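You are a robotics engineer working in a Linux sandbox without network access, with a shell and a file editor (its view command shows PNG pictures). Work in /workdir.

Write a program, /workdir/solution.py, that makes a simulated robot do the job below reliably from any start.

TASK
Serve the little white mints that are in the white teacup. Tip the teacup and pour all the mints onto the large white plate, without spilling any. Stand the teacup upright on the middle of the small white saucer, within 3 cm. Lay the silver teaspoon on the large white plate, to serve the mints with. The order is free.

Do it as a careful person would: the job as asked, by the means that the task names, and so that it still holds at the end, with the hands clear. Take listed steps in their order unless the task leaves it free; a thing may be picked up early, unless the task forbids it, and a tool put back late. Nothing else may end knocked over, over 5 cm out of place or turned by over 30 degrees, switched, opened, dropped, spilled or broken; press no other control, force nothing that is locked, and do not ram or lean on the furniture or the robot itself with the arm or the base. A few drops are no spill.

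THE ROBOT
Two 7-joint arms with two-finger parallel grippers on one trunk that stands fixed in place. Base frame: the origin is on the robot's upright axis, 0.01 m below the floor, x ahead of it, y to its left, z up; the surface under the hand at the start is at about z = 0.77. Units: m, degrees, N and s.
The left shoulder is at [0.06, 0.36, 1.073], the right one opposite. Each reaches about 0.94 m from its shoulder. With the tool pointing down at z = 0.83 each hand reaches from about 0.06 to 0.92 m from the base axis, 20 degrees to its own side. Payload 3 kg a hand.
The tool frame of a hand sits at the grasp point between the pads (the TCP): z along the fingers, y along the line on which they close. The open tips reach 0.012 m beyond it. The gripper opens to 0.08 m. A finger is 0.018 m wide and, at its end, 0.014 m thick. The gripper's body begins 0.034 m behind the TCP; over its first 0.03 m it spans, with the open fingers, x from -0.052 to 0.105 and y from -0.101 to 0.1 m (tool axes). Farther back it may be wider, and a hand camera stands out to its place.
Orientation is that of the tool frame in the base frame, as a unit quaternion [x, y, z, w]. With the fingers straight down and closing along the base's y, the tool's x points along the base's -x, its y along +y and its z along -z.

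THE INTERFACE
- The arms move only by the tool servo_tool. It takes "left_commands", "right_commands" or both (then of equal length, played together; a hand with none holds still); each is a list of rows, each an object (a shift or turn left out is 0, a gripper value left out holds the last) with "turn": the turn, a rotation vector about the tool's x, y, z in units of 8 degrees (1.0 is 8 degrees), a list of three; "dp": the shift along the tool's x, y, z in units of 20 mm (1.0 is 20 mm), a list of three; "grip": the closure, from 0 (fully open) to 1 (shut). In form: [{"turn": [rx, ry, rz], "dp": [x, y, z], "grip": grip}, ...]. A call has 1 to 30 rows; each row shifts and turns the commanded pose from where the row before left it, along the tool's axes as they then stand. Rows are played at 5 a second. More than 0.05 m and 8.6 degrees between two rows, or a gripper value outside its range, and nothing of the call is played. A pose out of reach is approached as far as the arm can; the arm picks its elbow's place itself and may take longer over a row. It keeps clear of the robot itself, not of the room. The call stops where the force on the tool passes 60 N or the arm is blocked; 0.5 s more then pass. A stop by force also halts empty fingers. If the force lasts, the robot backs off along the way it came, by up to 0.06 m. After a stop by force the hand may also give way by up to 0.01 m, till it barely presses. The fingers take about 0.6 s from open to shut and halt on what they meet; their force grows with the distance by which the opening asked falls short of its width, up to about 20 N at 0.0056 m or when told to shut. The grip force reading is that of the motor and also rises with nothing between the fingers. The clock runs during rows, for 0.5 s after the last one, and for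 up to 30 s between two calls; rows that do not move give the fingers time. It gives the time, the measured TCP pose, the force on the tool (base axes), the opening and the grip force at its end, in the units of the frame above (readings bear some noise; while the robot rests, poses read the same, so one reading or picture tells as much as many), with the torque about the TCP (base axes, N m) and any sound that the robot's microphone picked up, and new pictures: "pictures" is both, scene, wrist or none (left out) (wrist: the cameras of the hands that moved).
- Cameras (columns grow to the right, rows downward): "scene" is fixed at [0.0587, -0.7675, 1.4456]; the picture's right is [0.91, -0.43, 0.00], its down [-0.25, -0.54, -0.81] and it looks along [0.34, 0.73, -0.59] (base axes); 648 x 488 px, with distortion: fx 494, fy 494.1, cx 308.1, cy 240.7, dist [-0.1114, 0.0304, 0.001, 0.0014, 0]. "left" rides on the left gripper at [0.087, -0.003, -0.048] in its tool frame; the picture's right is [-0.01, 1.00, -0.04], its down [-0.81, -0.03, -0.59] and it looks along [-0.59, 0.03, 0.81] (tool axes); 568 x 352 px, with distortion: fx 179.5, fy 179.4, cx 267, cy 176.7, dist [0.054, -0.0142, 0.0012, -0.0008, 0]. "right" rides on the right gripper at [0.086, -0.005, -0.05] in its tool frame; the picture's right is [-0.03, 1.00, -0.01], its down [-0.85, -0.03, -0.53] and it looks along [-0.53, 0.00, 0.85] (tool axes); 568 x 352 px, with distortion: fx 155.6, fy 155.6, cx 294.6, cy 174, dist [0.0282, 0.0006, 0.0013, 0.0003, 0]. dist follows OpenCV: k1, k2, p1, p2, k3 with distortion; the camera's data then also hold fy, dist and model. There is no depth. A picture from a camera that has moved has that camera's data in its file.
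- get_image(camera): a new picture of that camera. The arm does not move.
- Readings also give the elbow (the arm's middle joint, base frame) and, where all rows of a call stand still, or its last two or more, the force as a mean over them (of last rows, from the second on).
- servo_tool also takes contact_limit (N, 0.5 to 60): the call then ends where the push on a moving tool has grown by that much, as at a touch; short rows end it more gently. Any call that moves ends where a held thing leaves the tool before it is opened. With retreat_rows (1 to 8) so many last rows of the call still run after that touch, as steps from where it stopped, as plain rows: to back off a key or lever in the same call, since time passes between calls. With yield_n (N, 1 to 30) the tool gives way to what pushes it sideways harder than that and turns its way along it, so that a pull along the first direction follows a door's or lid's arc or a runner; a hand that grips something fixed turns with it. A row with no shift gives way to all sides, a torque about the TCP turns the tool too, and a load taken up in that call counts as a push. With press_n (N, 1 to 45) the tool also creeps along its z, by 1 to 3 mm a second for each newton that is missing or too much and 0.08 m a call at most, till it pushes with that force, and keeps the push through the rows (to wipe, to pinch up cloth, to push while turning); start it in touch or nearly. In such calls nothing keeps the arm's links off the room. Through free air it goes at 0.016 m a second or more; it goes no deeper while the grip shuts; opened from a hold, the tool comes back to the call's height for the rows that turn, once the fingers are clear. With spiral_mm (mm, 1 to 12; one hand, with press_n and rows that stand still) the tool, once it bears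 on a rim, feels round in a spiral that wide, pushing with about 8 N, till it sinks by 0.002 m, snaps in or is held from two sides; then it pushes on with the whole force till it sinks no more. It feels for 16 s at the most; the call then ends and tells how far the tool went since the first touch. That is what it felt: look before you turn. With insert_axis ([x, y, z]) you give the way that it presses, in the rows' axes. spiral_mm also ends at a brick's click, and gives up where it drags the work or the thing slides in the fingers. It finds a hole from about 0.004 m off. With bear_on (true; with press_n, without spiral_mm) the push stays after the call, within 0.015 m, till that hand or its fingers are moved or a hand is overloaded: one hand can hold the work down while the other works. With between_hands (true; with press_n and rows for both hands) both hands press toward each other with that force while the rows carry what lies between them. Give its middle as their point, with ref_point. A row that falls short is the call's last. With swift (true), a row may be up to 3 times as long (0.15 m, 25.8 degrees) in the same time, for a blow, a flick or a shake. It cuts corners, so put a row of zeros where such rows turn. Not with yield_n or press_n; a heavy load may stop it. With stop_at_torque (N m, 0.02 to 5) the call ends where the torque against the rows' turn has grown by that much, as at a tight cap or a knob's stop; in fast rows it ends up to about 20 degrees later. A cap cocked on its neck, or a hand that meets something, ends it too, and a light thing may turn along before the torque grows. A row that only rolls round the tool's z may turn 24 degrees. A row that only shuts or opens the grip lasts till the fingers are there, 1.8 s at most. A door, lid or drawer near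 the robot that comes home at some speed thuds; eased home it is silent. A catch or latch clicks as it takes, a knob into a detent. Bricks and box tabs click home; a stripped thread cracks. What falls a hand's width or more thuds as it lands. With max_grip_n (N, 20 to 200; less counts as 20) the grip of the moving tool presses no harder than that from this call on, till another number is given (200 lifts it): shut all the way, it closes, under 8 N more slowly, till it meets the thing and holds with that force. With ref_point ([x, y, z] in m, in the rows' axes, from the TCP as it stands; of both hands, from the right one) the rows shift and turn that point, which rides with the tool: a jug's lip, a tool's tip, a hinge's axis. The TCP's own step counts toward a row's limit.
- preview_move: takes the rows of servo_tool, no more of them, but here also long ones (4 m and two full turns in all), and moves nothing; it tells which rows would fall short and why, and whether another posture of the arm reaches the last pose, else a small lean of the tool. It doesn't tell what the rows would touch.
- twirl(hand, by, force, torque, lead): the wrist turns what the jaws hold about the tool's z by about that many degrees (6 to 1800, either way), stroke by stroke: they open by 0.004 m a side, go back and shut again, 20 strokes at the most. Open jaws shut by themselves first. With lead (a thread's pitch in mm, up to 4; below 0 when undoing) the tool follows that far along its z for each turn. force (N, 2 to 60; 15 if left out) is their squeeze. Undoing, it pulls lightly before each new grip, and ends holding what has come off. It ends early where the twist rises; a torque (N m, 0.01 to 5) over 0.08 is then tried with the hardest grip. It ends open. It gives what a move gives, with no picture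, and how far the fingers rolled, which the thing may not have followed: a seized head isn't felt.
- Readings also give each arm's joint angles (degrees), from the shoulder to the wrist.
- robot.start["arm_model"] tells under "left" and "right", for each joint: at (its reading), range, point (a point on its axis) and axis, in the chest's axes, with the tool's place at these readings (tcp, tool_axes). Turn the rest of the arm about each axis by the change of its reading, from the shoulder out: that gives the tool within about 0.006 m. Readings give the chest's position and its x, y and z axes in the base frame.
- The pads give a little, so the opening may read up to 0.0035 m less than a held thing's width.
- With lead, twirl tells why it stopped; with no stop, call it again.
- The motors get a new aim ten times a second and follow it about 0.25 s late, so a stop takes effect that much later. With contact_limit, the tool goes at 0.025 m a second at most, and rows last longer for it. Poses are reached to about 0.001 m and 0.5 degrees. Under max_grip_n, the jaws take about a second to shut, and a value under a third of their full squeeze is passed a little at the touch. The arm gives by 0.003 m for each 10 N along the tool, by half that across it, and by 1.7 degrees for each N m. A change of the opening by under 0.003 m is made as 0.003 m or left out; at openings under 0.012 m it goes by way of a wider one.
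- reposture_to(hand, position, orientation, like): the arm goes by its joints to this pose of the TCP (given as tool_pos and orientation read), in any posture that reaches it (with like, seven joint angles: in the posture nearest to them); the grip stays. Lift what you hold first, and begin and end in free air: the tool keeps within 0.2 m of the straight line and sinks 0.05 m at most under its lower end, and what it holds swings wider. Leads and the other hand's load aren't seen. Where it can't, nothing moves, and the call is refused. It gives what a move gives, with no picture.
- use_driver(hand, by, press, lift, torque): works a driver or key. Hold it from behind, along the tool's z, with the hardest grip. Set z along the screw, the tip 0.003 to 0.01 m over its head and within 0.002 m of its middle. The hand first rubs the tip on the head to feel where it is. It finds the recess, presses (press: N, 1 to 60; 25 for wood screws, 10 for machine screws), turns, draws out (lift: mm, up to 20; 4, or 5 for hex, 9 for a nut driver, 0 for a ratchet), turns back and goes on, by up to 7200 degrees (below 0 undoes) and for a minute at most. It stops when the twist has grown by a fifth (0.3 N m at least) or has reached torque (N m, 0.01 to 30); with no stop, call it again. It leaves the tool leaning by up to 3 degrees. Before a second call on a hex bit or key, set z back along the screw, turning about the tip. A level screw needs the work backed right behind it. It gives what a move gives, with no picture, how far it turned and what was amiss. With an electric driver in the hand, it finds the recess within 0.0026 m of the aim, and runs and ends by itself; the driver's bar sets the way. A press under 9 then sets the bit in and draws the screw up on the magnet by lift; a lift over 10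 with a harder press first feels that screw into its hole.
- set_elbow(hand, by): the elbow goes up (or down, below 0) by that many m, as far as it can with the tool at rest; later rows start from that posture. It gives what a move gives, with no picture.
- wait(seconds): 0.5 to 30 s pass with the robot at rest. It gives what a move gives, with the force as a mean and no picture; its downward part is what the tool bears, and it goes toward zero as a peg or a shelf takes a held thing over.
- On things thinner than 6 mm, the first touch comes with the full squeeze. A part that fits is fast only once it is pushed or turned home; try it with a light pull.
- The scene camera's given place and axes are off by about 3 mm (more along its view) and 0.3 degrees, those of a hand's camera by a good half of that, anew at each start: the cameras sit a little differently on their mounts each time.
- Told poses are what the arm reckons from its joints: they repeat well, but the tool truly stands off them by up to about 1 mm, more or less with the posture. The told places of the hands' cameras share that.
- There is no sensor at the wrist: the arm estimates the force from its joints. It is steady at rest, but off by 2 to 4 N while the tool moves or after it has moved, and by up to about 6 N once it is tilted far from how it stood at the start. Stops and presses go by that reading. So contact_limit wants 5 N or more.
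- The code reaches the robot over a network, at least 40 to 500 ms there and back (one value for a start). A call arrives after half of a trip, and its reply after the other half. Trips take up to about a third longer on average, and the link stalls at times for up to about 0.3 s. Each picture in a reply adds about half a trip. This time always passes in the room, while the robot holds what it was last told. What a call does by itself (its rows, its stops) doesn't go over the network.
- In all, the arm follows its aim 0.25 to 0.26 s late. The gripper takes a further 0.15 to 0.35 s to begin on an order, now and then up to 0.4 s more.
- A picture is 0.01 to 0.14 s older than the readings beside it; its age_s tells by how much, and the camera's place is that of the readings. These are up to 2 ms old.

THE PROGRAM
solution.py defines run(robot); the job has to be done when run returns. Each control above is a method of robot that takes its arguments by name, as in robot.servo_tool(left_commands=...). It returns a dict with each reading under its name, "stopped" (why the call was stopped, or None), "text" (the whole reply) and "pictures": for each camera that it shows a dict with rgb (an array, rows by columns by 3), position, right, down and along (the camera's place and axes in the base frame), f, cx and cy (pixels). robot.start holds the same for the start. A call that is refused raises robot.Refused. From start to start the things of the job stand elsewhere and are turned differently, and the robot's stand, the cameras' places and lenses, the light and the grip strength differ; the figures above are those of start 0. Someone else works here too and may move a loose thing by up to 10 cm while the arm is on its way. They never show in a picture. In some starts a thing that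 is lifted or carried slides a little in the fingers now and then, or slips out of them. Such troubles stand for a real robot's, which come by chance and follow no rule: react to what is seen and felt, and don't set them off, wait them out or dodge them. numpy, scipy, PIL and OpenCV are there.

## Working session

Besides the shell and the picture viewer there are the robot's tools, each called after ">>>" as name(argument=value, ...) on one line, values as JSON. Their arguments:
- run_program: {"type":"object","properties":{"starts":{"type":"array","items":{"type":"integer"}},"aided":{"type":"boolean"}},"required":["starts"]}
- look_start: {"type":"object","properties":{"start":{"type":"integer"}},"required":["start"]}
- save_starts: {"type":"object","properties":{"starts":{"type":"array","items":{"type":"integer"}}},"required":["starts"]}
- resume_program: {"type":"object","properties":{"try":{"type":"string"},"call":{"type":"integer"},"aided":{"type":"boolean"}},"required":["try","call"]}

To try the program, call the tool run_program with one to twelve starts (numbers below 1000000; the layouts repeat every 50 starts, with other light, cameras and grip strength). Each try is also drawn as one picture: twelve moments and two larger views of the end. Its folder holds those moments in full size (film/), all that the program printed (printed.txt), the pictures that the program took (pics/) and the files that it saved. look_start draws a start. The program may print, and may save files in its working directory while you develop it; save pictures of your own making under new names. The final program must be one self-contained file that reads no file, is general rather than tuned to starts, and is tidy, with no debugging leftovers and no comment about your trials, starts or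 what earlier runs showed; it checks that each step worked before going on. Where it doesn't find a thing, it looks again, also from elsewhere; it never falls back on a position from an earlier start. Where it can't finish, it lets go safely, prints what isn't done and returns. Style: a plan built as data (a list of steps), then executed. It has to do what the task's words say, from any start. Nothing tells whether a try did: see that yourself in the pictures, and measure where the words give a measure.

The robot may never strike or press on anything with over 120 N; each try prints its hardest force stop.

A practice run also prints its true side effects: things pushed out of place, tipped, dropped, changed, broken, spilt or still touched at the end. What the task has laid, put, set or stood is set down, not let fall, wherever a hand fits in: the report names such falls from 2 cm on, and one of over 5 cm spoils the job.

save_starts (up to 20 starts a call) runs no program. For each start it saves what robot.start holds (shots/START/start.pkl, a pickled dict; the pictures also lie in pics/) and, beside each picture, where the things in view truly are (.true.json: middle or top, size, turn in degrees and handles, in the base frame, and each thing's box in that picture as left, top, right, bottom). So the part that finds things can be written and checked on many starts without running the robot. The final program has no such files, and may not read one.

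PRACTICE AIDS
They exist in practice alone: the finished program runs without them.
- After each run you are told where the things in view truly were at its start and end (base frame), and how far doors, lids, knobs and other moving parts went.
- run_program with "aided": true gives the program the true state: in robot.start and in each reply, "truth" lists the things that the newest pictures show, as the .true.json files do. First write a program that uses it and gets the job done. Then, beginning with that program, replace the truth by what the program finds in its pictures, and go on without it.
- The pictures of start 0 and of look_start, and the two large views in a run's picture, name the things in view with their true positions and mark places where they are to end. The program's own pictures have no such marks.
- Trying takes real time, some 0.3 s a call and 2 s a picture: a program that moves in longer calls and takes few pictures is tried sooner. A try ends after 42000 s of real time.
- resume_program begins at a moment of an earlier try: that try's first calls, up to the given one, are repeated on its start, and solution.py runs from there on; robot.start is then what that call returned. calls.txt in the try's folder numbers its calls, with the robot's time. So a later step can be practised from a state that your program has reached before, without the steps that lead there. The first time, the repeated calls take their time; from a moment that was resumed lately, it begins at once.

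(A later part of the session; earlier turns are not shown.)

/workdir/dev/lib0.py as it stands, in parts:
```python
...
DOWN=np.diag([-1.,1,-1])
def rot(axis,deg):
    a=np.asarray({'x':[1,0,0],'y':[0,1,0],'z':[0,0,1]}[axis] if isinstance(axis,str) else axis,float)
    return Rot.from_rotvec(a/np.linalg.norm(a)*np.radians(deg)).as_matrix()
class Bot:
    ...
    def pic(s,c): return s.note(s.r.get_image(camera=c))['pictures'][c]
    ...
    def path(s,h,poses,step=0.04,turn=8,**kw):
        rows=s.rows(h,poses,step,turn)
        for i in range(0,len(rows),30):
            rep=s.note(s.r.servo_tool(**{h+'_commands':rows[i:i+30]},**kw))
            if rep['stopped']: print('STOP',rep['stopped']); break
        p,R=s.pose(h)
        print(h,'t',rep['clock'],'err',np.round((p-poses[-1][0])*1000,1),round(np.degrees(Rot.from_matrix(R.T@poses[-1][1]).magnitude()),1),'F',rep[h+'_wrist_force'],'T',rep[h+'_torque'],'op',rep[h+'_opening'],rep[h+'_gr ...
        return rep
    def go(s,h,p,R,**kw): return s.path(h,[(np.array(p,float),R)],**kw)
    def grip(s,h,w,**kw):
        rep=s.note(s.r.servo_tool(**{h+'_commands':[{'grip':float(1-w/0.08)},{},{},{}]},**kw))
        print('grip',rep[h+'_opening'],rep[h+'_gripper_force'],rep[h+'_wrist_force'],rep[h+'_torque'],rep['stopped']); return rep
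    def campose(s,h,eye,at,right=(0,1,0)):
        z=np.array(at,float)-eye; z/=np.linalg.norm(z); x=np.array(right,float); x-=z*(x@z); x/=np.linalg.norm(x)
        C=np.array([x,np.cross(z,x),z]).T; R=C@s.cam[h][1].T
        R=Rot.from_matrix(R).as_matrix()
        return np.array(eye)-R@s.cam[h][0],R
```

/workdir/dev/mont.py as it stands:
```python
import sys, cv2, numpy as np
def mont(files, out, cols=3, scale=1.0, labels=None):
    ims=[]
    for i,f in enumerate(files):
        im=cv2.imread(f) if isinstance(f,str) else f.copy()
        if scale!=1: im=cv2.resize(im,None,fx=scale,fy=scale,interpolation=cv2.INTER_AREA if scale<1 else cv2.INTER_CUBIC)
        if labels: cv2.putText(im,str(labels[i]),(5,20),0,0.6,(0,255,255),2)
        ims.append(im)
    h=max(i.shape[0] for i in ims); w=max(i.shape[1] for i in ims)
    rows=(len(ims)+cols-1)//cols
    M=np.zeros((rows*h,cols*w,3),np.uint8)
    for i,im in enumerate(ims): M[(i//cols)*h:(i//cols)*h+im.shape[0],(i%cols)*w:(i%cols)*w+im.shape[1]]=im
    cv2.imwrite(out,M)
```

```bash
cd /workdir; ls -R runs/002_start0 | head -70; cut -c1-900 runs/002_start0/printed.txt | head -3; cat runs/002_start0/calls.txt | cut -c1-200; python3 - <<'E'
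import sys,glob; sys.path.insert(0,'dev')
from mont import *
f=sorted(glob.glob('runs/002_start0/pics/*.png'))
f=[x for x in f if '000_' not in x]
mont(f,'tmp/a.jpg',2,1.5,[x[-14:] for x in f])
E
```

```text
runs/002_start0:
calls.txt
film
film.png
pics
printed.txt
solution.py

runs/002_start0/film:
00_0s.png
01_0s.png
02_7s.png
03_7s.png
04_7s.png
05_12s.png
06_12s.png
07_12s.png
08_12s.png
09_12s.png
10_14s.png
11_14s.png

runs/002_start0/pics:
000_left.json
000_left.png
000_right.json
000_right.png
000_scene.json
000_scene.png
003_left.json
003_left.png
005_left.json
005_left.png
009_left.json
009_left.png
013_right.json
013_right.png
014_scene.json
014_scene.png
015_left.json
015_left.png
017_right.json
017_right.png
[{'name': 'teacup', 'centre': [0.466, 0.086, 0.801], 'size': [0.112, 0.086, 0.062], 'yaw': -167.0, 'tilt': 0, 'foot_top_z': [0.77, 0.832], 'handles': [[0.414, 0.074, 0.81]]}, {'name': 'side plate', 'centre': [0.346, -0.34, 0.78], 'size': [0.2, 0.197, 0.02], 'yaw': 55.0, 'tilt': 0, 'foot_top_z': [0.77, 0.79]}, {'name': 'saucer', 'top': [0.396, 0.289, 0.776], 'size': [0.07, 0.07], 'yaw': 59.0}, {'name': 'teaspoon', 'centre': [0.715, 0.135, 0.777], 'size': [0.14, 0.029, 0.014], 'yaw': 102.0, 'tilt': 0, 'foot_top_z': [0.77, 0.784], 'handles': [[0.72, 0.116, 0.776]]}, {'name': 'poetry book', 'centr
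{'stopped': None, 'text': 'left hand would fall short: row 2, 3 (row 2: the arm is stretched; short by 0.243 m and 0.0 degrees; no clear posture reaches the last pose from here)', 'left hand would fall short': 'row 2, 3 (row 2: the arm is stretched; short by 0.243 m and 0.0 degrees; no clear posture reaches the last pose from here)', 'truth': [{'name': 'teacup', 'centre': [0.466, 0.086, 0.801], 'size': [0.112, 0.086, 0.062], 'yaw': -167.0, 'tilt': 0, 'foot_top_z': [0.77, 0.832], 'handles': [[0.414, 0.074, 0.81]]}, {'name': 'side plate', 'centre': [0.346, -0.34, 0.78], 'size': [0.2, 0.197, 0.02], 'yaw': 55.0, 'tilt': 0, 'foot_top_z': [0.77, 0.79]}, {'name': 'saucer', 'top': [0.396, 0.289, 0.776], 'size': [0.07, 0.07], 'yaw': 59.0}, {'name': 'teaspoon', 'centre': [0.715, 0.135, 0.777], 'size': [0.14, 0.029, 0.014], 'yaw': 102.0, 'tilt': 0, 'foot_top_z': [0.77, 0.784], 'handles': [[0.72, 0.
left t 2.0 err [-0.2 -0.5 -0.1] 0.2 F [-0.9, 1.0, 3.8] T [-0.04, 0.05, -0.33] op 0.0799 0.0 q [17.3, 27.9, 8.1, 103.2, 13.4, 81.9, 21.0]
1 0.1 s preview_move
2 2.0 s servo_tool
3 2.1 s get_image
4 3.2 s servo_tool
5 3.3 s get_image
6 4.9 s servo_tool
7 6.6 s servo_tool
8 6.7 s get_image
9 8.9 s servo_tool
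10 12.0 s servo_tool
11 12.0 s get_image
12 12.1 s get_image
13 12.2 s get_image
14 13.6 s servo_tool
15 13.6 s get_image
```

View /workdir/tmp/a.jpg

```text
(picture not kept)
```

```bash
cd /workdir; cat > dev/cam.py <<'E'
import json, numpy as np, cv2
def load(f):
    d=json.load(open(f.replace('.png','.json'))); d={k:(np.array(v,float) if isinstance(v,list) else v) for k,v in d.items()}
    d['rgb']=cv2.imread(f)[:,:,::-1].copy(); return d
def proj(c,P):
    P=np.asarray(P,float)-c['position']; z=P@c['along']; x=P@c['right']/z; y=P@c['down']/z
    k1,k2,p1,p2,k3=c['dist']; r2=x*x+y*y; k=1+r2*(k1+r2*(k2+r2*k3))
    return np.stack([c['f']*(x*k+2*p1*x*y+p2*(r2+2*x*x))+c['cx'],c['fy']*(y*k+p1*(r2+2*y*y)+2*p2*x*y)+c['cy']],-1)
def plane(c,o,u,v,ur,vr,res,grid=0.01):
    a=np.arange(ur[0],ur[1],res); b=np.arange(vr[1],vr[0],-res)
    P=np.array(o)+a[None,:,None]*np.array(u)+b[:,None,None]*np.array(v)
    m=proj(c,P).astype(np.float32)
    im=cv2.remap(c['rgb'][:,:,::-1],m[...,0],m[...,1],cv2.INTER_CUBIC)
    if grid:
        g=im.copy()
        for k in range(int(np.ceil(ur[0]/grid)),int(ur[1]/grid)+1):
            x=int(round((k*grid-ur[0])/res)); cv2.line(g,(x,0),(x,9999),(0,0,255) if k==0 else (0,255,0),1); cv2.putText(im,'%d'%round(k*grid*100),(x,10),0,0.35,(255,0,0))
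        for k in range(int(np.ceil(vr[0]/grid)),int(vr[1]/grid)+1):
            y=int(round((vr[1]-k*grid)/res)); cv2.line(g,(0,y),(9999,y),(0,0,255) if k==0 else (0,255,0),1); cv2.putText(im,'%d'%round(k*grid*100),(0,y),0,0.35,(255,0,0))
        im=cv2.addWeighted(im,.8,g,.2,0)
    return im
E
python3 - <<'E'
import sys; sys.path.insert(0,'dev')
from cam import *; from mont import *
c=load('runs/002_start0/pics/017_right.png')
a=np.radians(-167); h=np.array([np.cos(a),np.sin(a),0]); o=np.array([.466,.086,.77])-.013*h
A=plane(c,o,[-1,0,0],[0,0,1],(-.06,.09),(-.01,.08),.00025)
a=np.radians(102); s=np.array([np.cos(a),np.sin(a),0])
B=plane(c,[.715,.135,.77],s,[0,0,1],(-.08,.08),(-.02,.04),.00025)
c=load('runs/002_start0/pics/009_left.png')
C=plane(c,[.715,.135,.777],s,np.cross([0,0,1],s),(-.08,.08),(-.03,.03),.00025)
c=load('runs/002_start0/pics/005_left.png')
D=plane(c,o+[0,0,.062],h,np.cross([0,0,1],h),(-.06,.09),(-.05,.05),.00025)
mont([A,B,D,C],'tmp/a.jpg',2)
E
cat dev/lib0.py - > solution.py <<'E'
def run(robot):
    b=Bot(robot)
    P=np.array([0.45,0.15,1.0])
    b.go('left',P,DOWN)
    b.go('right',*b.campose('right',P+[0,-0.36,0.07],P+[0,0,0.0],right=(-1,0,0))); b.pic('right')
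    for yaw in (-90,-180,90):
        if yaw==90: b.go('left',P,DOWN@rot('z',30))
        b.go('left',P,rot('z',yaw)@DOWN); b.pic('right')
    b.grip('left',0.02); b.pic('right')
    b.grip('left',0.0); b.pic('left')
E
```

```text
(no output)
```

View /workdir/tmp/a.jpg

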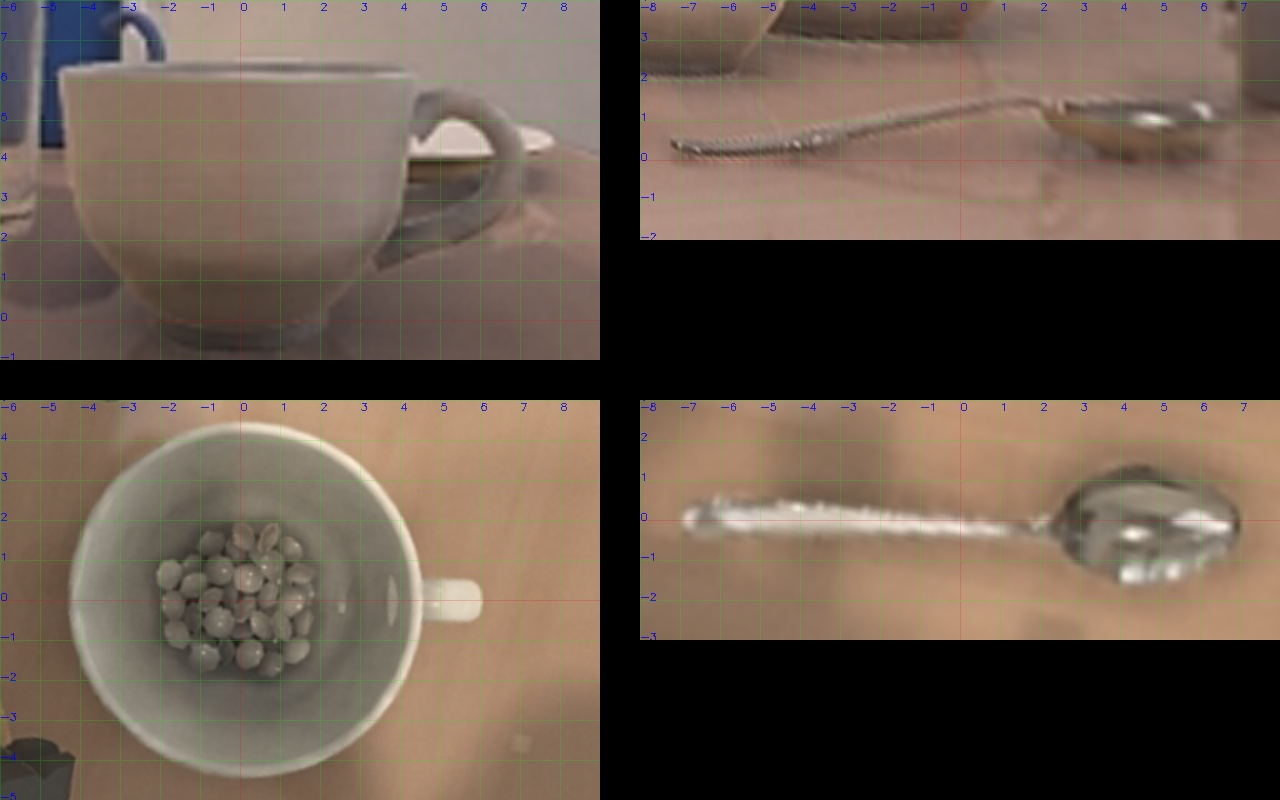

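>>> run_program(starts=[1], aided=true)

```text
start 1: the program ran to its end; ended at 24 s after 14 calls; force stops 0; side effects: none; picture: runs/003_start1/film.png
truly, at the start (base frame, m): teacup middle [0.611, 0.007, 0.787], turned -100.0 degrees; side plate middle [0.348, -0.337, 0.766], turned -80.0 degrees; saucer top [0.394, 0.302, 0.763], turned 159.0 degrees; teaspoon middle [0.753, 0.254, 0.763], turned 95.0 degrees; tumbler middle [0.596, 0.21, 0.802], turned 40.0 degrees; poetry book middle [0.628, -0.364, 0.789], turned 137.0 degrees; travel book middle [0.628, -0.364, 0.768], turned 150.0 degrees; mug middle [0.641, 0.327, 0.804], turned -105.0 degrees; saucer middle [0.394, 0.302, 0.766], turned 159.0 degrees; tea timer middle [0.769, 0.12, 0.814], turned 86.0 degrees
truly, at the end (base frame, m): teacup middle [0.611, 0.007, 0.787], turned -100.0 degrees; side plate middle [0.348, -0.337, 0.766], turned -80.0 degrees; saucer top [0.394, 0.302, 0.763], turned 159.0 degrees; teaspoon middle [0.753, 0.254, 0.763], turned 95.0 degrees; tumbler middle [0.596, 0.21, 0.802], turned 40.0 degrees; saucer middle [0.394, 0.302, 0.766], turned 159.0 degrees; mug middle [0.641, 0.327, 0.804], turned -105.0 degrees; tea timer middle [0.769, 0.12, 0.814], turned 86.0 degrees; poetry book middle [0.628, -0.364, 0.789], turned 137.0 degrees
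left t 1.2 err [-0.4  0.3 -0.1] 0.2 F [0.3, 0.2, 1.3] T [-0.16, 0.06, -0.1] op 0.0799 0.1 q [17.2, -12.7, 11.1, 144.0, 3.2, 48.5, 26.0]
right t 4.5 err [-0.2 -0.4  0.3] 0.1 F [0.0, 0.1, 0.2] T [-0.23, -0.2, 0.14] op 0.0799 0.2 q [46.8, -25.2, -24.3, 146.3, 46.7, 49.5, -99.7]
left t 7.8 err [-0.2  0.  -0.2] 0.2 F [0.9, 0.9, 0.0] T [-0.29, 0.05, 0.02] op 0.0799 0.2 q [26.2, -12.4, 2.1, 143.8, 0.5, 48.7, -62.3]
left t 11.1 err [-0.2 -0.6 -0.4] 0.3 F [-0.3, -0.3, 0.8] T [-0.03, -0.04, 0.09] op 0.0799 0.0 q [35.0, -12.5, -6.5, 144.0, -2.2, 48.3, -149.9]
left t 15.7 err [ 0.4  0.1 -0.2] 0.5 F [0.2, -0.6, 0.2] T [0.04, 0.07, 0.01] op 0.0799 0.1 q [19.1, -12.6, 9.1, 144.0, 2.8, 48.4, -3.5]
left t 19.4 err [0.3 0.4 0. ] 0.4 F [1.4, 1.3, 0.8] T [-0.27, 0.15, -0.04] op 0.0799 0.2 q [6.0, -13.3, 22.1, 143.7, 7.0, 49.0, 112.7]
grip 0.0199 0.2 [1.3, 1.3, 0.8] [-0.27, 0.15, -0.05] None
grip 0.0 24.3 [1.4, 1.4, 0.9] [-0.29, 0.14, -0.04] None
```

```bash
cd /workdir; python3 - <<'E'
import sys,glob; sys.path.insert(0,'dev')
from cam import *; from mont import *
f=sorted(glob.glob('runs/003_start1/pics/*right.png'))[1:]
ims=[plane(load(x),[.45,.15,1.0],[1,0,0],[0,0,1],(-.14,.14),(-.02,.22),.0005) for x in f]
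ims.append(cv2.imread(sorted(glob.glob('runs/003_start1/pics/*left.png'))[-1]))
mont(ims,'tmp/a.jpg',3)
E
```

```text
(no output)
```

View /workdir/tmp/a.jpg

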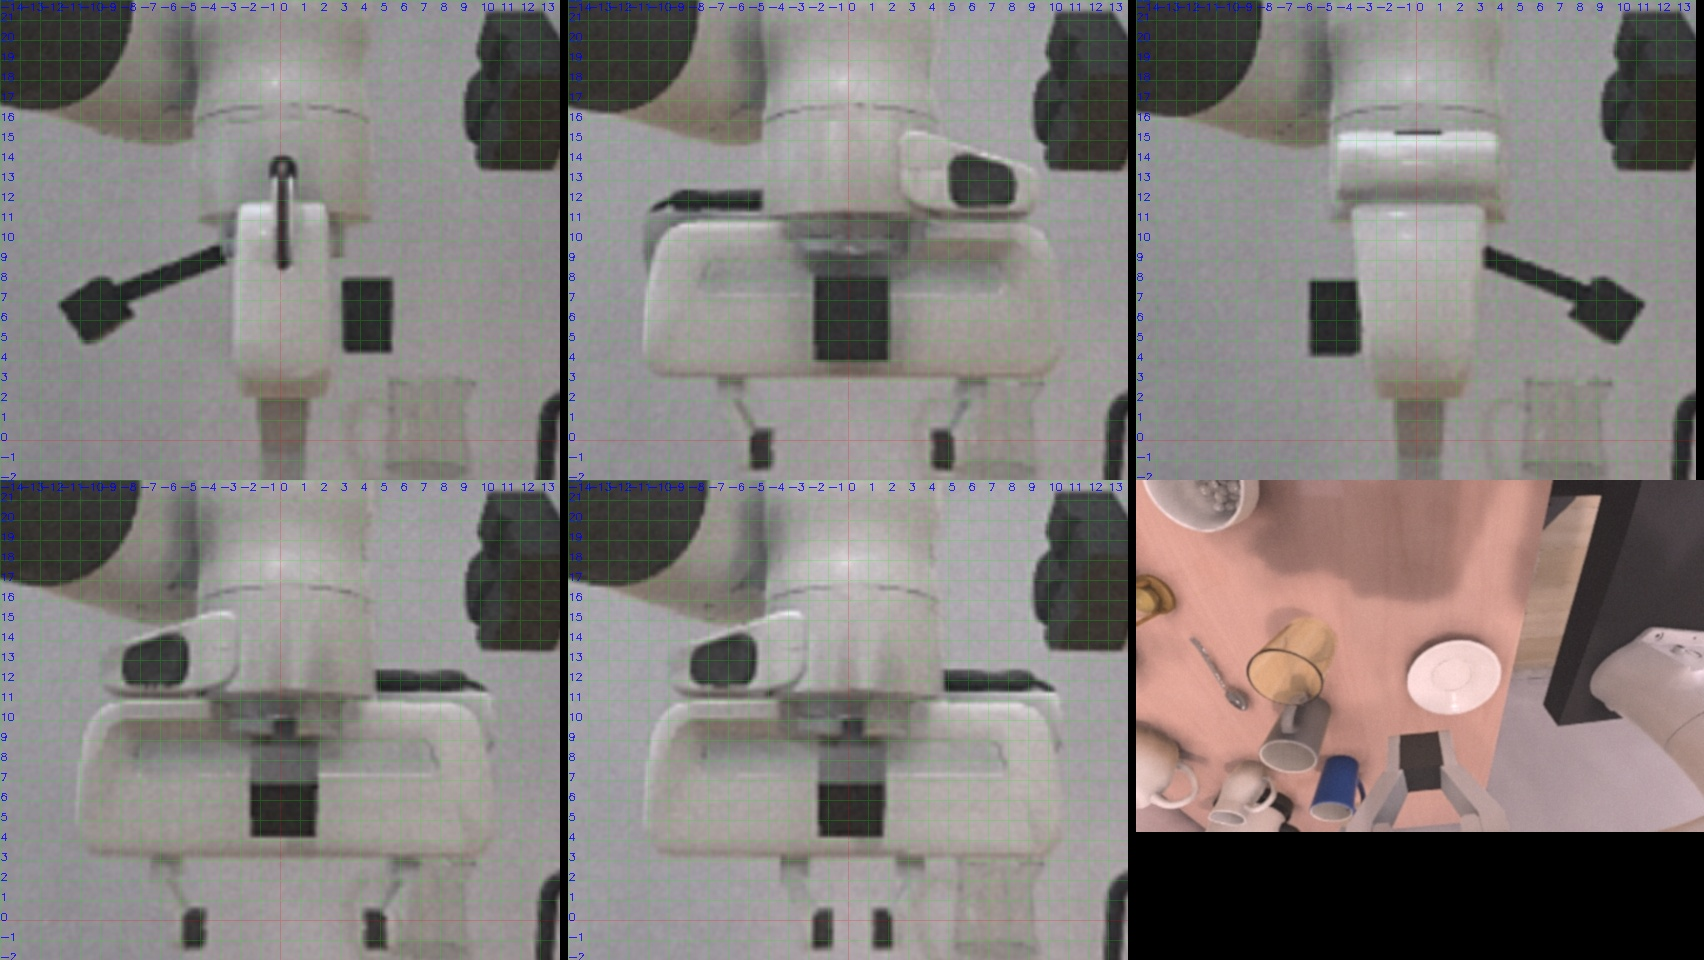

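```bash
cd /workdir; cat > dev/exp_pour.py <<'E'
PROFILE=np.array([[.021,0],[.022,.003],[.031,.012],[.037,.022],[.0405,.034],[.043,.062]])
def U(a): return np.array([np.cos(np.radians(a)),np.sin(np.radians(a)),0])
def wrap(a): return (a+180)%360-180
def run(robot):
    b=Bot(robot); H='right'
    t=b.truth['teacup']; z0=t['foot_top_z'][0]; c=np.array(t['centre'])-0.013*U(t['yaw']); c[2]=z0
    pl=np.array(b.truth['side plate']['centre']); pl[2]=z0
    b.go('left',[0.4,0.42,1.1],DOWN); b.pic('left')
    sa=np.array(b.truth['saucer']['centre']); sa[2]=z0
    beta=35
    for k in range(2):
        t=b.truth['teacup']; c=np.array(t['centre'])-0.013*U(t['yaw']); c[2]=z0
        lam=min((l for l in range(-180,180,5) if abs(wrap(l-t['yaw']))>=75),key=lambda l:abs(wrap(l-20)))
        side=1 if abs(wrap(lam+90-t['yaw']))>abs(wrap(lam-90-t['yaw'])) else -1
        # cup frame: x to lip
        gR=rot('x',-5*side)@rot('y',-beta)@DOWN; gp=np.array([-0.002,side*0.0408,0.053])
        C=rot('z',lam)
        tool=lambda p,C:(p+C@gp,C@gR)
        if k==0:
            b.go(H,c+[0,0,0.2],rot('z',lam)@rot('y',20)@DOWN); b.pic(H)
    print('lam',lam,'side',side)
    b.grip(H,0.03)
    b.go(H,*tool(c+[0,0,0.1],C))
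    b.go(H,*tool(c+[0,0,0.03],C),step=0.02)
    b.go(H,*tool(c,C),step=0.005); b.pic(H)
    b.grip(H,0.0); b.pic(H)
    b.go(H,*tool(c+[0,0,0.04],C),step=0.01); b.pic(H); print(b.truth['teacup'])
    psi=45
    def pour(th,gap=0.012,back=0.02):
        T=rot('y',th); low=min((T@[r,0,z])[2] for r,z in PROFILE); lip=T@[.043,0,.062]
        floor=0.007+0.02*np.clip((60-th)/30,0,1)
        p=np.array([-back-lip[0],0,floor+gap-low])
        return tool(pl+rot('z',psi)@p,rot('z',psi)@T)
    b.go(H,*pour(0),step=0.02,turn=6)
    b.go('left',*b.campose('left',pl+[0.0,0.32,0.36],pl+[0,0.1,0],right=(0,1,0.5)))
    b.path(H,[pour(a) for a in range(5,61,5)]); 
    for a0 in range(60,120,10):
        b.path(H,[pour(a) for a in np.arange(a0+1,a0+10.1,1)]); b.pic(H); b.pic('scene'); print(a0+10,b.truth['teacup'])
    b.path(H,[pour(a,gap=0.03) for a in range(120,-1,-6)])
    C=rot('z',55)
    b.go(H,*tool(sa+[0,0,0.05],C),step=0.025)
    b.go(H,*tool(sa+[0,0,0.015],C),step=0.01)
    b.go(H,*tool(sa+[0,0,0.0],C),step=0.002,contact_limit=6); b.pic(H); print(b.truth['teacup'])
    b.grip(H,0.025)
    b.go(H,*tool(sa+[0,0,0.1],C),step=0.015)
    b.go(H,*b.campose(H,pl+[0,0,0.22],pl)); b.pic(H)
E
cat dev/lib0.py dev/exp_pour.py > solution.py; sed -i "s/    b.go('left',\*b.campose('left',pl.*//" solution.py
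```

```text
(no output)
```

>>> run_program(starts=[7], aided=true)

```text
start 7: the program ran to its end; ended at 47 s after 43 calls; force stops 0; side effects: none; picture: runs/004_start7/film.png
truly, at the start (base frame, m): teacup middle [0.481, 0.029, 0.786], turned -124.0 degrees; side plate middle [0.451, -0.257, 0.765], turned 143.0 degrees; saucer top [0.403, 0.223, 0.761], turned -167.0 degrees; teaspoon middle [0.641, 0.172, 0.762], turned -144.0 degrees; tumbler middle [0.65, 0.294, 0.801], turned 125.0 degrees; saucer middle [0.403, 0.223, 0.765], turned -167.0 degrees; mug middle [0.606, 0.401, 0.802], turned -180.0 degrees; tea timer middle [0.734, 0.15, 0.816], turned 91.0 degrees; sugar bowl lid middle [0.802, 0.292, 0.831], turned 109.0 degrees; sugar bowl middle [0.802, 0.292, 0.787], turned 109.0 degrees; mug middle [0.569, 0.556, 0.802], turned 114.0 degrees
truly, at the end (base frame, m): teacup middle [0.402, 0.213, 0.792], turned -88.0 degrees; side plate middle [0.451, -0.257, 0.765], turned 143.0 degrees; saucer top [0.403, 0.223, 0.761], turned -167.0 degrees; teaspoon middle [0.641, 0.172, 0.762], turned -144.0 degrees; poetry book middle [0.784, -0.368, 0.785], turned 77.0 degrees; travel book middle [0.784, -0.368, 0.766], turned 90.0 degrees; mug middle [0.569, 0.556, 0.802], turned 114.0 degrees; mug middle [0.606, 0.401, 0.802], turned -180.0 degrees; saucer middle [0.403, 0.223, 0.765], turned -167.0 degrees; tumbler middle [0.65, 0.294, 0.801], turned 125.0 degrees
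1, 1.0, -3.3] T [-0.07, -0.01, 0.07] op 0.0051 62.6 q [-47.4, 1.8, 40.6, 163.9, -96.0, -8.9, 42.7]
90 {'name': 'teacup', 'centre': [0.399, -0.318, 0.831], 'size': [0.112, 0.086, 0.062], 'yaw': -96.0, 'tilt': 19, 'foot_top_z': [0.778, 0.883], 'handles': [[0.396, -0.367, 0.852]]}
right t 26.5 err [-30.3 -31.2  31.4] 81.4 F [-0.1, 0.9, -3.2] T [-0.06, 0.0, 0.07] op 0.0051 63.0 q [-47.4, 1.8, 40.6, 163.9, -96.0, -8.9, 42.7]
100 {'name': 'teacup', 'centre': [0.399, -0.318, 0.831], 'size': [0.112, 0.086, 0.062], 'yaw': -96.0, 'tilt': 19, 'foot_top_z': [0.778, 0.883], 'handles': [[0.396, -0.367, 0.852]]}
right t 27.6 err [-35.9 -36.8  31.9] 91.4 F [0.0, 1.0, -3.4] T [-0.07, 0.01, 0.07] op 0.0051 63.3 q [-47.4, 1.8, 40.6, 163.9, -96.0, -8.9, 42.7]
110 {'name': 'teacup', 'centre': [0.399, -0.318, 0.831], 'size': [0.112, 0.086, 0.062], 'yaw': -96.0, 'tilt': 19, 'foot_top_z': [0.778, 0.883], 'handles': [[0.396, -0.367, 0.851]]}
right t 28.7 err [-41.4 -42.3  33.8] 101.4 F [-0.1, 1.1, -3.2] T [-0.09, -0.01, 0.06] op 0.0051 62.8 q [-47.4, 1.8, 40.6, 163.9, -96.0, -8.9, 42.7]
120 {'name': 'teacup', 'centre': [0.399, -0.318, 0.831], 'size': [0.112, 0.086, 0.062], 'yaw': -96.0, 'tilt': 19, 'foot_top_z': [0.778, 0.883], 'handles': [[0.396, -0.367, 0.851]]}
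right t 31.4 err [  0.9   1.  -18.5] 1.1 F [0.0, 3.0, -4.5] T [-0.14, 0.19, 0.04] op 0.0051 63.1 q [-93.6, 38.5, 75.2, 161.6, -148.3, 11.6, 73.3]
right t 36.2 err [ 0.6 -1.1  1.9] 0.4 F [1.3, 0.4, -3.2] T [-0.02, 0.29, 0.27] op 0.005 62.5 q [2.8, 64.0, 67.2, 111.5, -112.4, 47.3, 72.6]
right t 37.7 err [-0.6 -0.1 -0.6] 0.4 F [1.5, 1.3, -3.1] T [-0.03, 0.34, 0.27] op 0.0051 62.7 q [4.7, 67.7, 64.4, 109.5, -116.3, 46.8, 74.2]
STOP stopped in row 7 (right hand): the force on the tool changed by as much as was asked; the commanded pose now lies on the row's line, as far along as the tool got
right t 39.7 err [0.2 0.5 9. ] 0.5 F [1.0, 0.5, -3.8] T [0.13, 0.22, 0.17] op 0.0051 63.5 q [5.5, 67.8, 63.6, 109.1, -117.1, 47.0, 74.6]
{'name': 'teacup', 'centre': [0.402, 0.213, 0.793], 'size': [0.112, 0.086, 0.062], 'yaw': -88.0, 'tilt': 3, 'foot_top_z': [0.758, 0.827], 'handles': [[0.405, 0.16, 0.801]]}
grip 0.0251 0.0 [0.9, 0.1, -0.8] [0.07, 0.15, 0.19] None
right t 43.4 err [ 0.3 -0.4 -0.4] 0.6 F [0.7, 1.2, -2.5] T [-0.02, -0.01, 0.24] op 0.0251 0.0 q [0.2, 60.6, 71.7, 112.8, -106.0, 48.3, 68.7]
right t 46.9 err [2.6 0.5 1.6] 0.3 F [0.1, 0.1, -0.9] T [-0.14, 0.12, 0.08] op 0.0251 0.0 q [-62.3, 61.5, 79.6, 120.4, -43.8, 85.1, 49.7]
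```

```bash
cd /workdir; head -16 runs/004_start7/printed.txt | cut -c1-220;  python3 - <<'E'
import sys,glob; sys.path.insert(0,'dev')
from cam import *; from mont import *
f=sorted(glob.glob('runs/004_start7/pics/*right.png'))
mont(f[2:5]+[f[-2]],'tmp/a.jpg',2)
E
```

```text
left t 2.5 err [0.6 0.  0. ] 0.0 F [0.0, 0.7, 0.2] T [-0.23, 0.05, 0.1] op 0.08 0.1 q [-0.8, -38.3, -8.0, 149.7, -5.3, 68.5, -5.2]
right t 5.1 err [ 0.2  0.2 -0.1] 0.4 F [-0.2, -2.6, 1.1] T [0.14, -0.14, -0.01] op 0.08 0.0 q [21.9, 25.9, 21.9, 100.1, -2.0, 74.2, 24.3]
lam 20 side 1
grip 0.0301 0.1 [-0.3, -1.1, -0.4] [0.02, -0.07, 0.05] None
right t 9.3 err [ 0.8 -0.5  1. ] 0.2 F [-0.5, 1.2, -1.9] T [-0.14, -0.03, -0.1] op 0.0301 0.1 q [46.3, 17.4, -1.5, 126.7, -74.7, 17.9, 92.6]
right t 10.7 err [-0.5  0.3 -0.5] 0.4 F [-1.0, 1.7, -1.2] T [-0.21, -0.05, -0.02] op 0.0301 0.1 q [48.7, 27.2, -4.1, 121.9, -89.6, 16.6, 108.9]
right t 12.5 err [-0.3 -0.  -0.3] 0.2 F [0.0, -0.9, -2.5] T [0.11, -0.05, 0.09] op 0.0301 0.0 q [48.8, 31.4, -4.4, 119.5, -94.8, 15.8, 114.8]
grip 0.0051 63.2 [1.5, -2.1, 1.0] [-0.08, -0.25, 0.14] None
right t 16.0 err [-0.  -0.7 -1.8] 0.4 F [0.3, -0.4, -5.2] T [0.11, -0.07, 0.08] op 0.0051 62.9 q [47.7, 25.9, -3.4, 122.7, -87.6, 16.1, 106.7]
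{'name': 'teacup', 'centre': [0.481, 0.031, 0.822], 'size': [0.112, 0.086, 0.062], 'yaw': -123.0, 'tilt': 3, 'foot_top_z': [0.787, 0.857], 'handles': [[0.453, -0.013, 0.83]]}
right t 20.6 err [ 0.3 -0.5  0.3] 0.4 F [1.3, -0.1, -3.9] T [-0.03, 0.32, 0.23] op 0.0051 63.1 q [-91.8, 35.4, 76.4, 160.1, -155.8, 8.7, 84.8]
right t 22.3 err [ -9.1 -10.5  28.3] 41.4 F [-0.7, 1.2, -3.3] T [-0.05, -0.07, 0.04] op 0.0051 62.8 q [-47.3, 1.7, 40.4, 163.9, -95.6, -8.9, 42.3]
right t 23.1 err [-14.1 -15.1  30. ] 51.4 F [-0.2, 1.2, -3.1] T [-0.09, -0.01, 0.06] op 0.0051 62.5 q [-47.4, 1.8, 40.6, 163.9, -95.9, -8.9, 42.7]
70 {'name': 'teacup', 'centre': [0.399, -0.318, 0.831], 'size': [0.112, 0.086, 0.062], 'yaw': -96.0, 'tilt': 19, 'foot_top_z': [0.778, 0.883], 'handles': [[0.396, -0.367, 0.852]]}
right t 24.2 err [-19.2 -20.1  32.1] 61.4 F [-0.1, 1.2, -3.2] T [-0.09, 0.0, 0.06] op 0.0051 63.1 q [-47.4, 1.8, 40.6, 163.9, -96.0, -8.9, 42.7]
80 {'name': 'teacup', 'centre': [0.399, -0.318, 0.831], 'size': [0.112, 0.086, 0.062], 'yaw': -96.0, 'tilt': 19, 'foot_top_z': [0.778, 0.883], 'handles': [[0.396, -0.367, 0.852]]}
```

View /workdir/tmp/a.jpg

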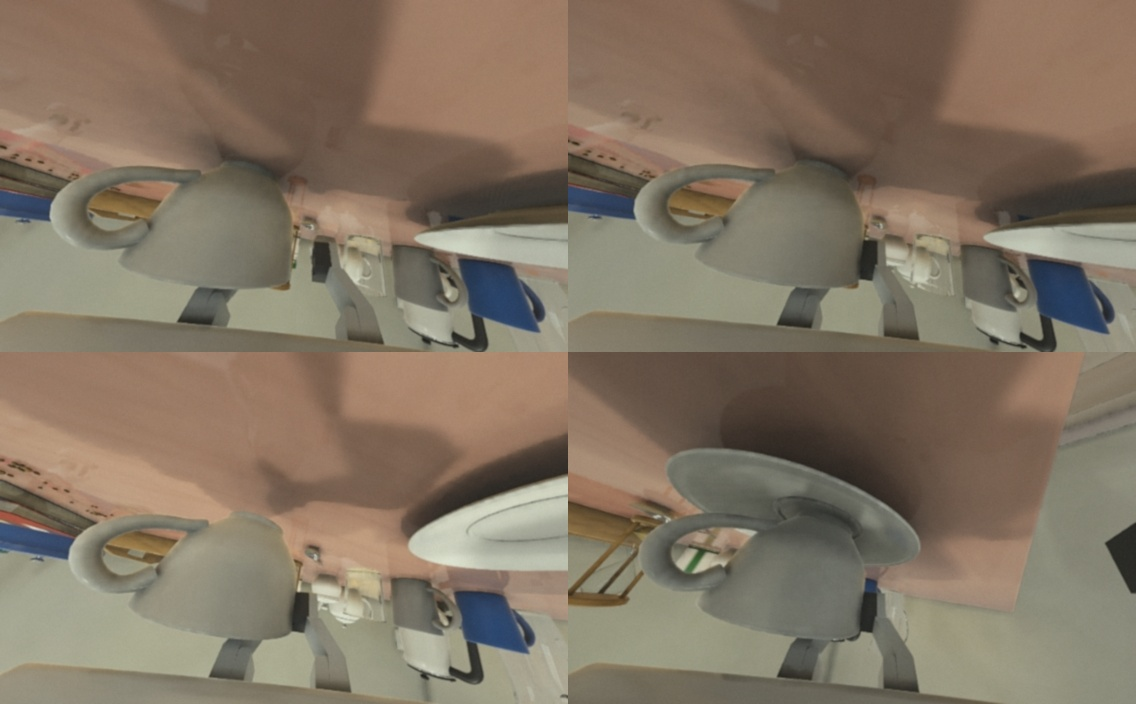

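```bash
cd /workdir
cat > dev/kin.py <<'E'
import numpy as np
from lib0 import rot, DOWN
from exp_pour import PROFILE,U,wrap
E
sed -i '1i import numpy as np' dev/exp_pour.py
cat >> dev/kin.py <<'E'
def unit(v): return v/np.linalg.norm(v,axis=-1,keepdims=True)
def posture(hand,p,R):
    S=np.array([.06,.36 if hand=='left' else -.36,1.073]); z=R[:,2]
    L1,L2=np.hypot(.316,.0825),np.hypot(.384,.0825); a1,a2=np.arctan2(.0825,.316),np.arctan2(.0825,.384)
    P7=p-.207*z-S; W=P7-.088*unit(P7*[1,1,0])
    for _ in range(25):
        r=unit(W*[1,1,0]); d=np.linalg.norm(W); el=np.arcsin(W[2]/d)
        b2=np.arccos(np.clip((d*d+L2*L2-L1*L1)/(2*d*L2),-1,1)); pitch=el-b2+a2
        f=r*np.cos(pitch)+np.array([0,0,np.sin(pitch)])
        n=unit(f-z*(f@z)); W=.5*W+.5*(P7-.088*n)
    b1=np.arccos(np.clip((d*d+L1*L1-L2*L2)/(2*d*L1),-1,1))
    up=el+b1-a1
    return d,np.degrees([np.arctan2(r[1],r[0]),np.pi/2-up,up-pitch,np.arccos(f@z)])
if __name__=='__main__':
    print(posture('right',np.array([.5608,-.3057,1.0617]),DOWN))
E
cd dev; python3 kin.py
```

```text
(np.float64(0.45949344782510976), array([ 6.18820724, 22.43993427, 74.43367807, 83.12638767]))
```

```bash
cd /workdir/dev; sed -i 's/pitch=el-b2+a2/pitch=el-b2-a2/; s/up=el+b1-a1/up=el+b1+a1/' kin.py; python3 kin.py; python3 - <<'E'
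from kin import *
beta=35
for dist in (.24,.28,.34,.4,.46,.55):
  for side in (1,-1):
    out=[]
    for psi in (-130,-110,-90,-70,-50,50,70,90,110,130,150,180):
        gR=rot('x',-5*side)@rot('y',-beta)@DOWN; gp=np.array([-0.002,side*0.0408,0.053]); pl=np.array([.06+dist,-.36,.76])
        Q=[]
        for th in range(0,121,10):
            T=rot('y',th); low=min((T@[r,0,z])[2] for r,z in PROFILE); lip=T@[.043,0,.062]
            p=pl+rot('z',psi)@np.array([-.02-lip[0],0,.02-low]); C=rot('z',psi)@T
            Q.append(posture('right',p+C@gp,C@gR)[1])
        Q=np.array(Q); out.append('%d:%d/%d-%d'%(psi,Q[:,2].max(),Q[:,3].min(),Q[:,3].max()))
    print(dist,side,' '.join(out))
E
```

```text
(np.float64(0.45949344782510976), array([  6.18820724,  -6.82395558, 127.94821386,  58.87574172]))
0.24 1 -130:171/14-83 -110:171/17-84 -90:173/18-88 -70:176/19-92 -50:181/17-96 50:206/15-91 70:196/12-86 90:191/5-82 110:188/2-79 130:184/2-81 150:187/2-90 180:185/2-97
0.24 -1 -130:184/2-81 -110:188/2-79 -90:191/5-82 -70:196/12-86 -50:206/15-91 50:181/17-96 70:176/19-92 90:173/18-88 110:171/17-84 130:171/14-83 150:174/9-85 180:185/2-97
0.28 1 -130:164/15-84 -110:164/18-85 -90:166/20-89 -70:170/20-94 -50:175/17-99 50:193/4-95 70:188/7-89 90:184/5-84 110:181/2-82 130:178/2-84 150:182/5-96 180:180/3-103
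0.28 -1 -130:178/2-84 -110:181/2-82 -90:184/5-84 -70:188/7-89 -50:193/4-95 50:175/17-99 70:170/20-94 90:166/20-89 110:164/18-85 130:164/15-84 150:170/10-86 180:180/3-103
0.34 1 -130:155/17-84 -110:154/22-87 -90:156/23-92 -70:160/22-98 -50:165/19-105 50:182/3-100 70:177/7-92 90:174/7-87 110:171/5-84 130:169/3-86 150:174/2-97 180:173/3-102
0.34 -1 -130:169/3-86 -110:171/5-84 -90:174/7-87 -70:177/7-92 -50:182/3-100 50:165/19-105 70:160/22-98 90:156/23-92 110:154/22-87 130:155/17-84 150:161/11-86 180:173/3-102
0.4 1 -130:146/20-84 -110:143/25-87 -90:145/27-94 -70:149/26-102 -50:155/21-110 50:172/5-104 70:168/9-96 90:164/10-89 110:161/8-85 130:160/4-86 150:165/0-93 180:165/3-95
0.4 -1 -130:160/4-86 -110:161/8-85 -90:164/10-89 -70:168/9-96 -50:172/5-104 50:155/21-110 70:149/26-102 90:145/27-94 110:143/25-87 130:146/20-84 150:153/14-85 180:165/3-95
0.46 1 -130:136/23-82 -110:132/29-87 -90:133/32-96 -70:138/30-106 -50:145/24-117 50:161/8-109 70:158/12-99 90:154/13-90 110:150/12-85 130:151/6-84 150:157/1-88 180:156/4-88
0.46 -1 -130:151/6-84 -110:150/12-85 -90:154/13-90 -70:158/12-99 -50:161/8-109 50:145/24-117 70:138/30-106 90:133/32-96 110:132/29-87 130:136/23-82 150:144/15-82 180:156/4-88
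0.55 1 -130:120/28-82 -110:114/36-87 -90:114/40-98 -70:120/37-112 -50:129/29-131 50:145/11-118 70:142/18-103 90:137/20-92 110:134/17-84 130:137/12-80 150:143/3-81 180:142/3-90
0.55 -1 -130:137/12-80 -110:134/17-84 -90:137/20-92 -70:142/18-103 -50:145/11-118 50:129/29-131 70:120/37-112 90:114/40-98 110:114/36-87 130:120/28-82 150:130/18-89 180:142/3-90
```

```bash
cd /workdir; python3 - <<'E'
s=open('dev/exp_pour.py').read()
s=s.replace("key=lambda l:abs(wrap(l-20))","key=lambda l:abs(wrap(l-100))").replace("side=1 if abs(wrap(lam+90-t['yaw']))>abs(wrap(lam-90-t['yaw'])) else -1","side=-1").replace("psi=45","psi=100").replace("C=rot('z',55)","C=rot('z',90)")
s=s.replace("for a0 in range(60,120,10)","for a0 in range(60,125,5)").replace("a0+10.1,1)","a0+5.1,.5)").replace("a0+10,","a0+5,").replace("range(120,-1,-6)","range(125,-1,-5)")
open('dev/exp_pour.py','w').write(s)
E
cat dev/lib0.py dev/exp_pour.py > solution.py; sed -i "s/    b.go('left',\*b.campose('left',pl.*//" solution.py
```

```text
(no output)
```

>>> run_program(starts=[7], aided=true)

```text
start 7: the program ran to its end; ended at 80 s after 63 calls; force stops 0; side effects: none; picture: runs/005_start7/film.png
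truly, at the start (base frame, m): teacup middle [0.481, 0.029, 0.786], turned -124.0 degrees; side plate middle [0.451, -0.257, 0.765], turned 143.0 degrees; saucer top [0.403, 0.223, 0.761], turned -167.0 degrees; teaspoon middle [0.641, 0.172, 0.762], turned -144.0 degrees; tumbler middle [0.65, 0.294, 0.801], turned 125.0 degrees; saucer middle [0.403, 0.223, 0.765], turned -167.0 degrees; mug middle [0.606, 0.401, 0.802], turned -180.0 degrees; tea timer middle [0.734, 0.15, 0.816], turned 91.0 degrees; sugar bowl lid middle [0.802, 0.292, 0.831], turned 109.0 degrees; sugar bowl middle [0.802, 0.292, 0.787], turned 109.0 degrees; mug middle [0.569, 0.556, 0.802], turned 114.0 degrees
truly, at the end (base frame, m): teacup middle [0.39, 0.213, 0.792], turned -130.0 degrees; side plate middle [0.449, -0.258, 0.765], turned 143.0 degrees; saucer top [0.403, 0.223, 0.761], turned -167.0 degrees; teaspoon middle [0.641, 0.172, 0.762], turned -144.0 degrees; poetry book middle [0.784, -0.368, 0.785], turned 77.0 degrees; travel book middle [0.784, -0.368, 0.766], turned 90.0 degrees; mug middle [0.569, 0.556, 0.802], turned 114.0 degrees; mug middle [0.606, 0.401, 0.802], turned -180.0 degrees; saucer middle [0.403, 0.223, 0.765], turned -167.0 degrees; tumbler middle [0.65, 0.294, 0.801], turned 125.0 degrees
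, -2.0, -2.0] T [-0.28, -0.09, -0.38] op 0.0048 63.1 q [18.2, 38.0, 17.4, 121.0, -64.3, 94.2, -13.5]
110 {'name': 'teacup', 'centre': [0.451, -0.292, 0.835], 'size': [0.112, 0.086, 0.062], 'yaw': 174.0, 'tilt': 110, 'foot_top_z': [0.759, 0.912], 'handles': [[0.411, -0.279, 0.868]]}
right t 53.6 err [ 0.4 -0.8 -0.9] 0.1 F [0.5, -3.7, -1.8] T [-0.4, -0.07, -0.51] op 0.0046 62.8 q [20.8, 41.2, 16.2, 118.3, -64.5, 99.1, -12.5]
115 {'name': 'teacup', 'centre': [0.45, -0.288, 0.836], 'size': [0.112, 0.086, 0.062], 'yaw': 169.0, 'tilt': 115, 'foot_top_z': [0.759, 0.913], 'handles': [[0.41, -0.272, 0.867]]}
right t 56.3 err [0.4 1.  0.4] 0.6 F [-1.5, -3.9, 0.4] T [-0.25, -0.17, -0.28] op 0.0046 62.7 q [23.3, 44.0, 15.2, 115.7, -64.4, 103.4, -11.4]
120 {'name': 'teacup', 'centre': [0.449, -0.281, 0.837], 'size': [0.112, 0.086, 0.062], 'yaw': 166.0, 'tilt': 119, 'foot_top_z': [0.761, 0.914], 'handles': [[0.408, -0.263, 0.866]]}
right t 59.1 err [-0.1  0.2  0.3] 0.2 F [-0.5, -1.2, 1.9] T [-0.4, -0.08, -0.38] op 0.0046 63.3 q [25.8, 47.3, 13.8, 112.9, -64.7, 108.1, -11.1]
125 {'name': 'teacup', 'centre': [0.448, -0.276, 0.838], 'size': [0.112, 0.086, 0.062], 'yaw': 162.0, 'tilt': 125, 'foot_top_z': [0.762, 0.913], 'handles': [[0.407, -0.256, 0.865]]}
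right t 65.2 err [0.1 1.  0.1] 0.8 F [0.2, 0.6, -5.2] T [0.14, 0.04, 0.33] op 0.0046 62.7 q [-37.1, 13.9, 33.4, 138.8, 34.0, 48.0, -129.4]
right t 70.2 err [ 1.4 -0.5  0.5] 0.4 F [0.2, 1.6, -4.3] T [-0.09, 0.11, 0.23] op 0.0046 63.0 q [27.3, 40.0, 31.0, 109.2, 31.5, 12.8, -69.7]
right t 71.6 err [-0.  -0.5 -0.4] 0.4 F [1.4, 1.0, -4.0] T [-0.04, 0.19, 0.42] op 0.0046 63.0 q [26.6, 45.2, 32.3, 108.1, 31.3, 8.9, -72.5]
STOP stopped in row 5 (right hand): the force on the tool changed by as much as was asked; the commanded pose now lies on the row's line, as far along as the tool got
right t 73.3 err [-0.1  0.8 10.5] 0.3 F [-0.3, 0.4, -2.8] T [0.02, 0.04, 0.26] op 0.0046 63.2 q [26.7, 45.9, 32.2, 107.7, 31.1, 8.7, -72.6]
{'name': 'teacup', 'centre': [0.397, 0.214, 0.793], 'size': [0.112, 0.086, 0.062], 'yaw': -134.0, 'tilt': 4, 'foot_top_z': [0.757, 0.828], 'handles': [[0.36, 0.177, 0.799]]}
grip 0.0246 0.1 [-0.2, 1.2, -1.4] [-0.04, 0.08, 0.28] None
right t 76.9 err [-0.  -0.2 -0.3] 0.4 F [-0.3, 2.1, -2.3] T [-0.15, 0.18, 0.24] op 0.0246 0.1 q [26.4, 33.8, 31.5, 110.6, 30.1, 17.2, -66.1]
right t 80.3 err [-1.1 -1.   0.1] 0.7 F [-2.2, -0.2, -0.4] T [-0.21, -0.2, 0.05] op 0.0246 0.0 q [14.0, 16.1, -4.7, 124.8, 10.0, 67.9, 8.3]
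```

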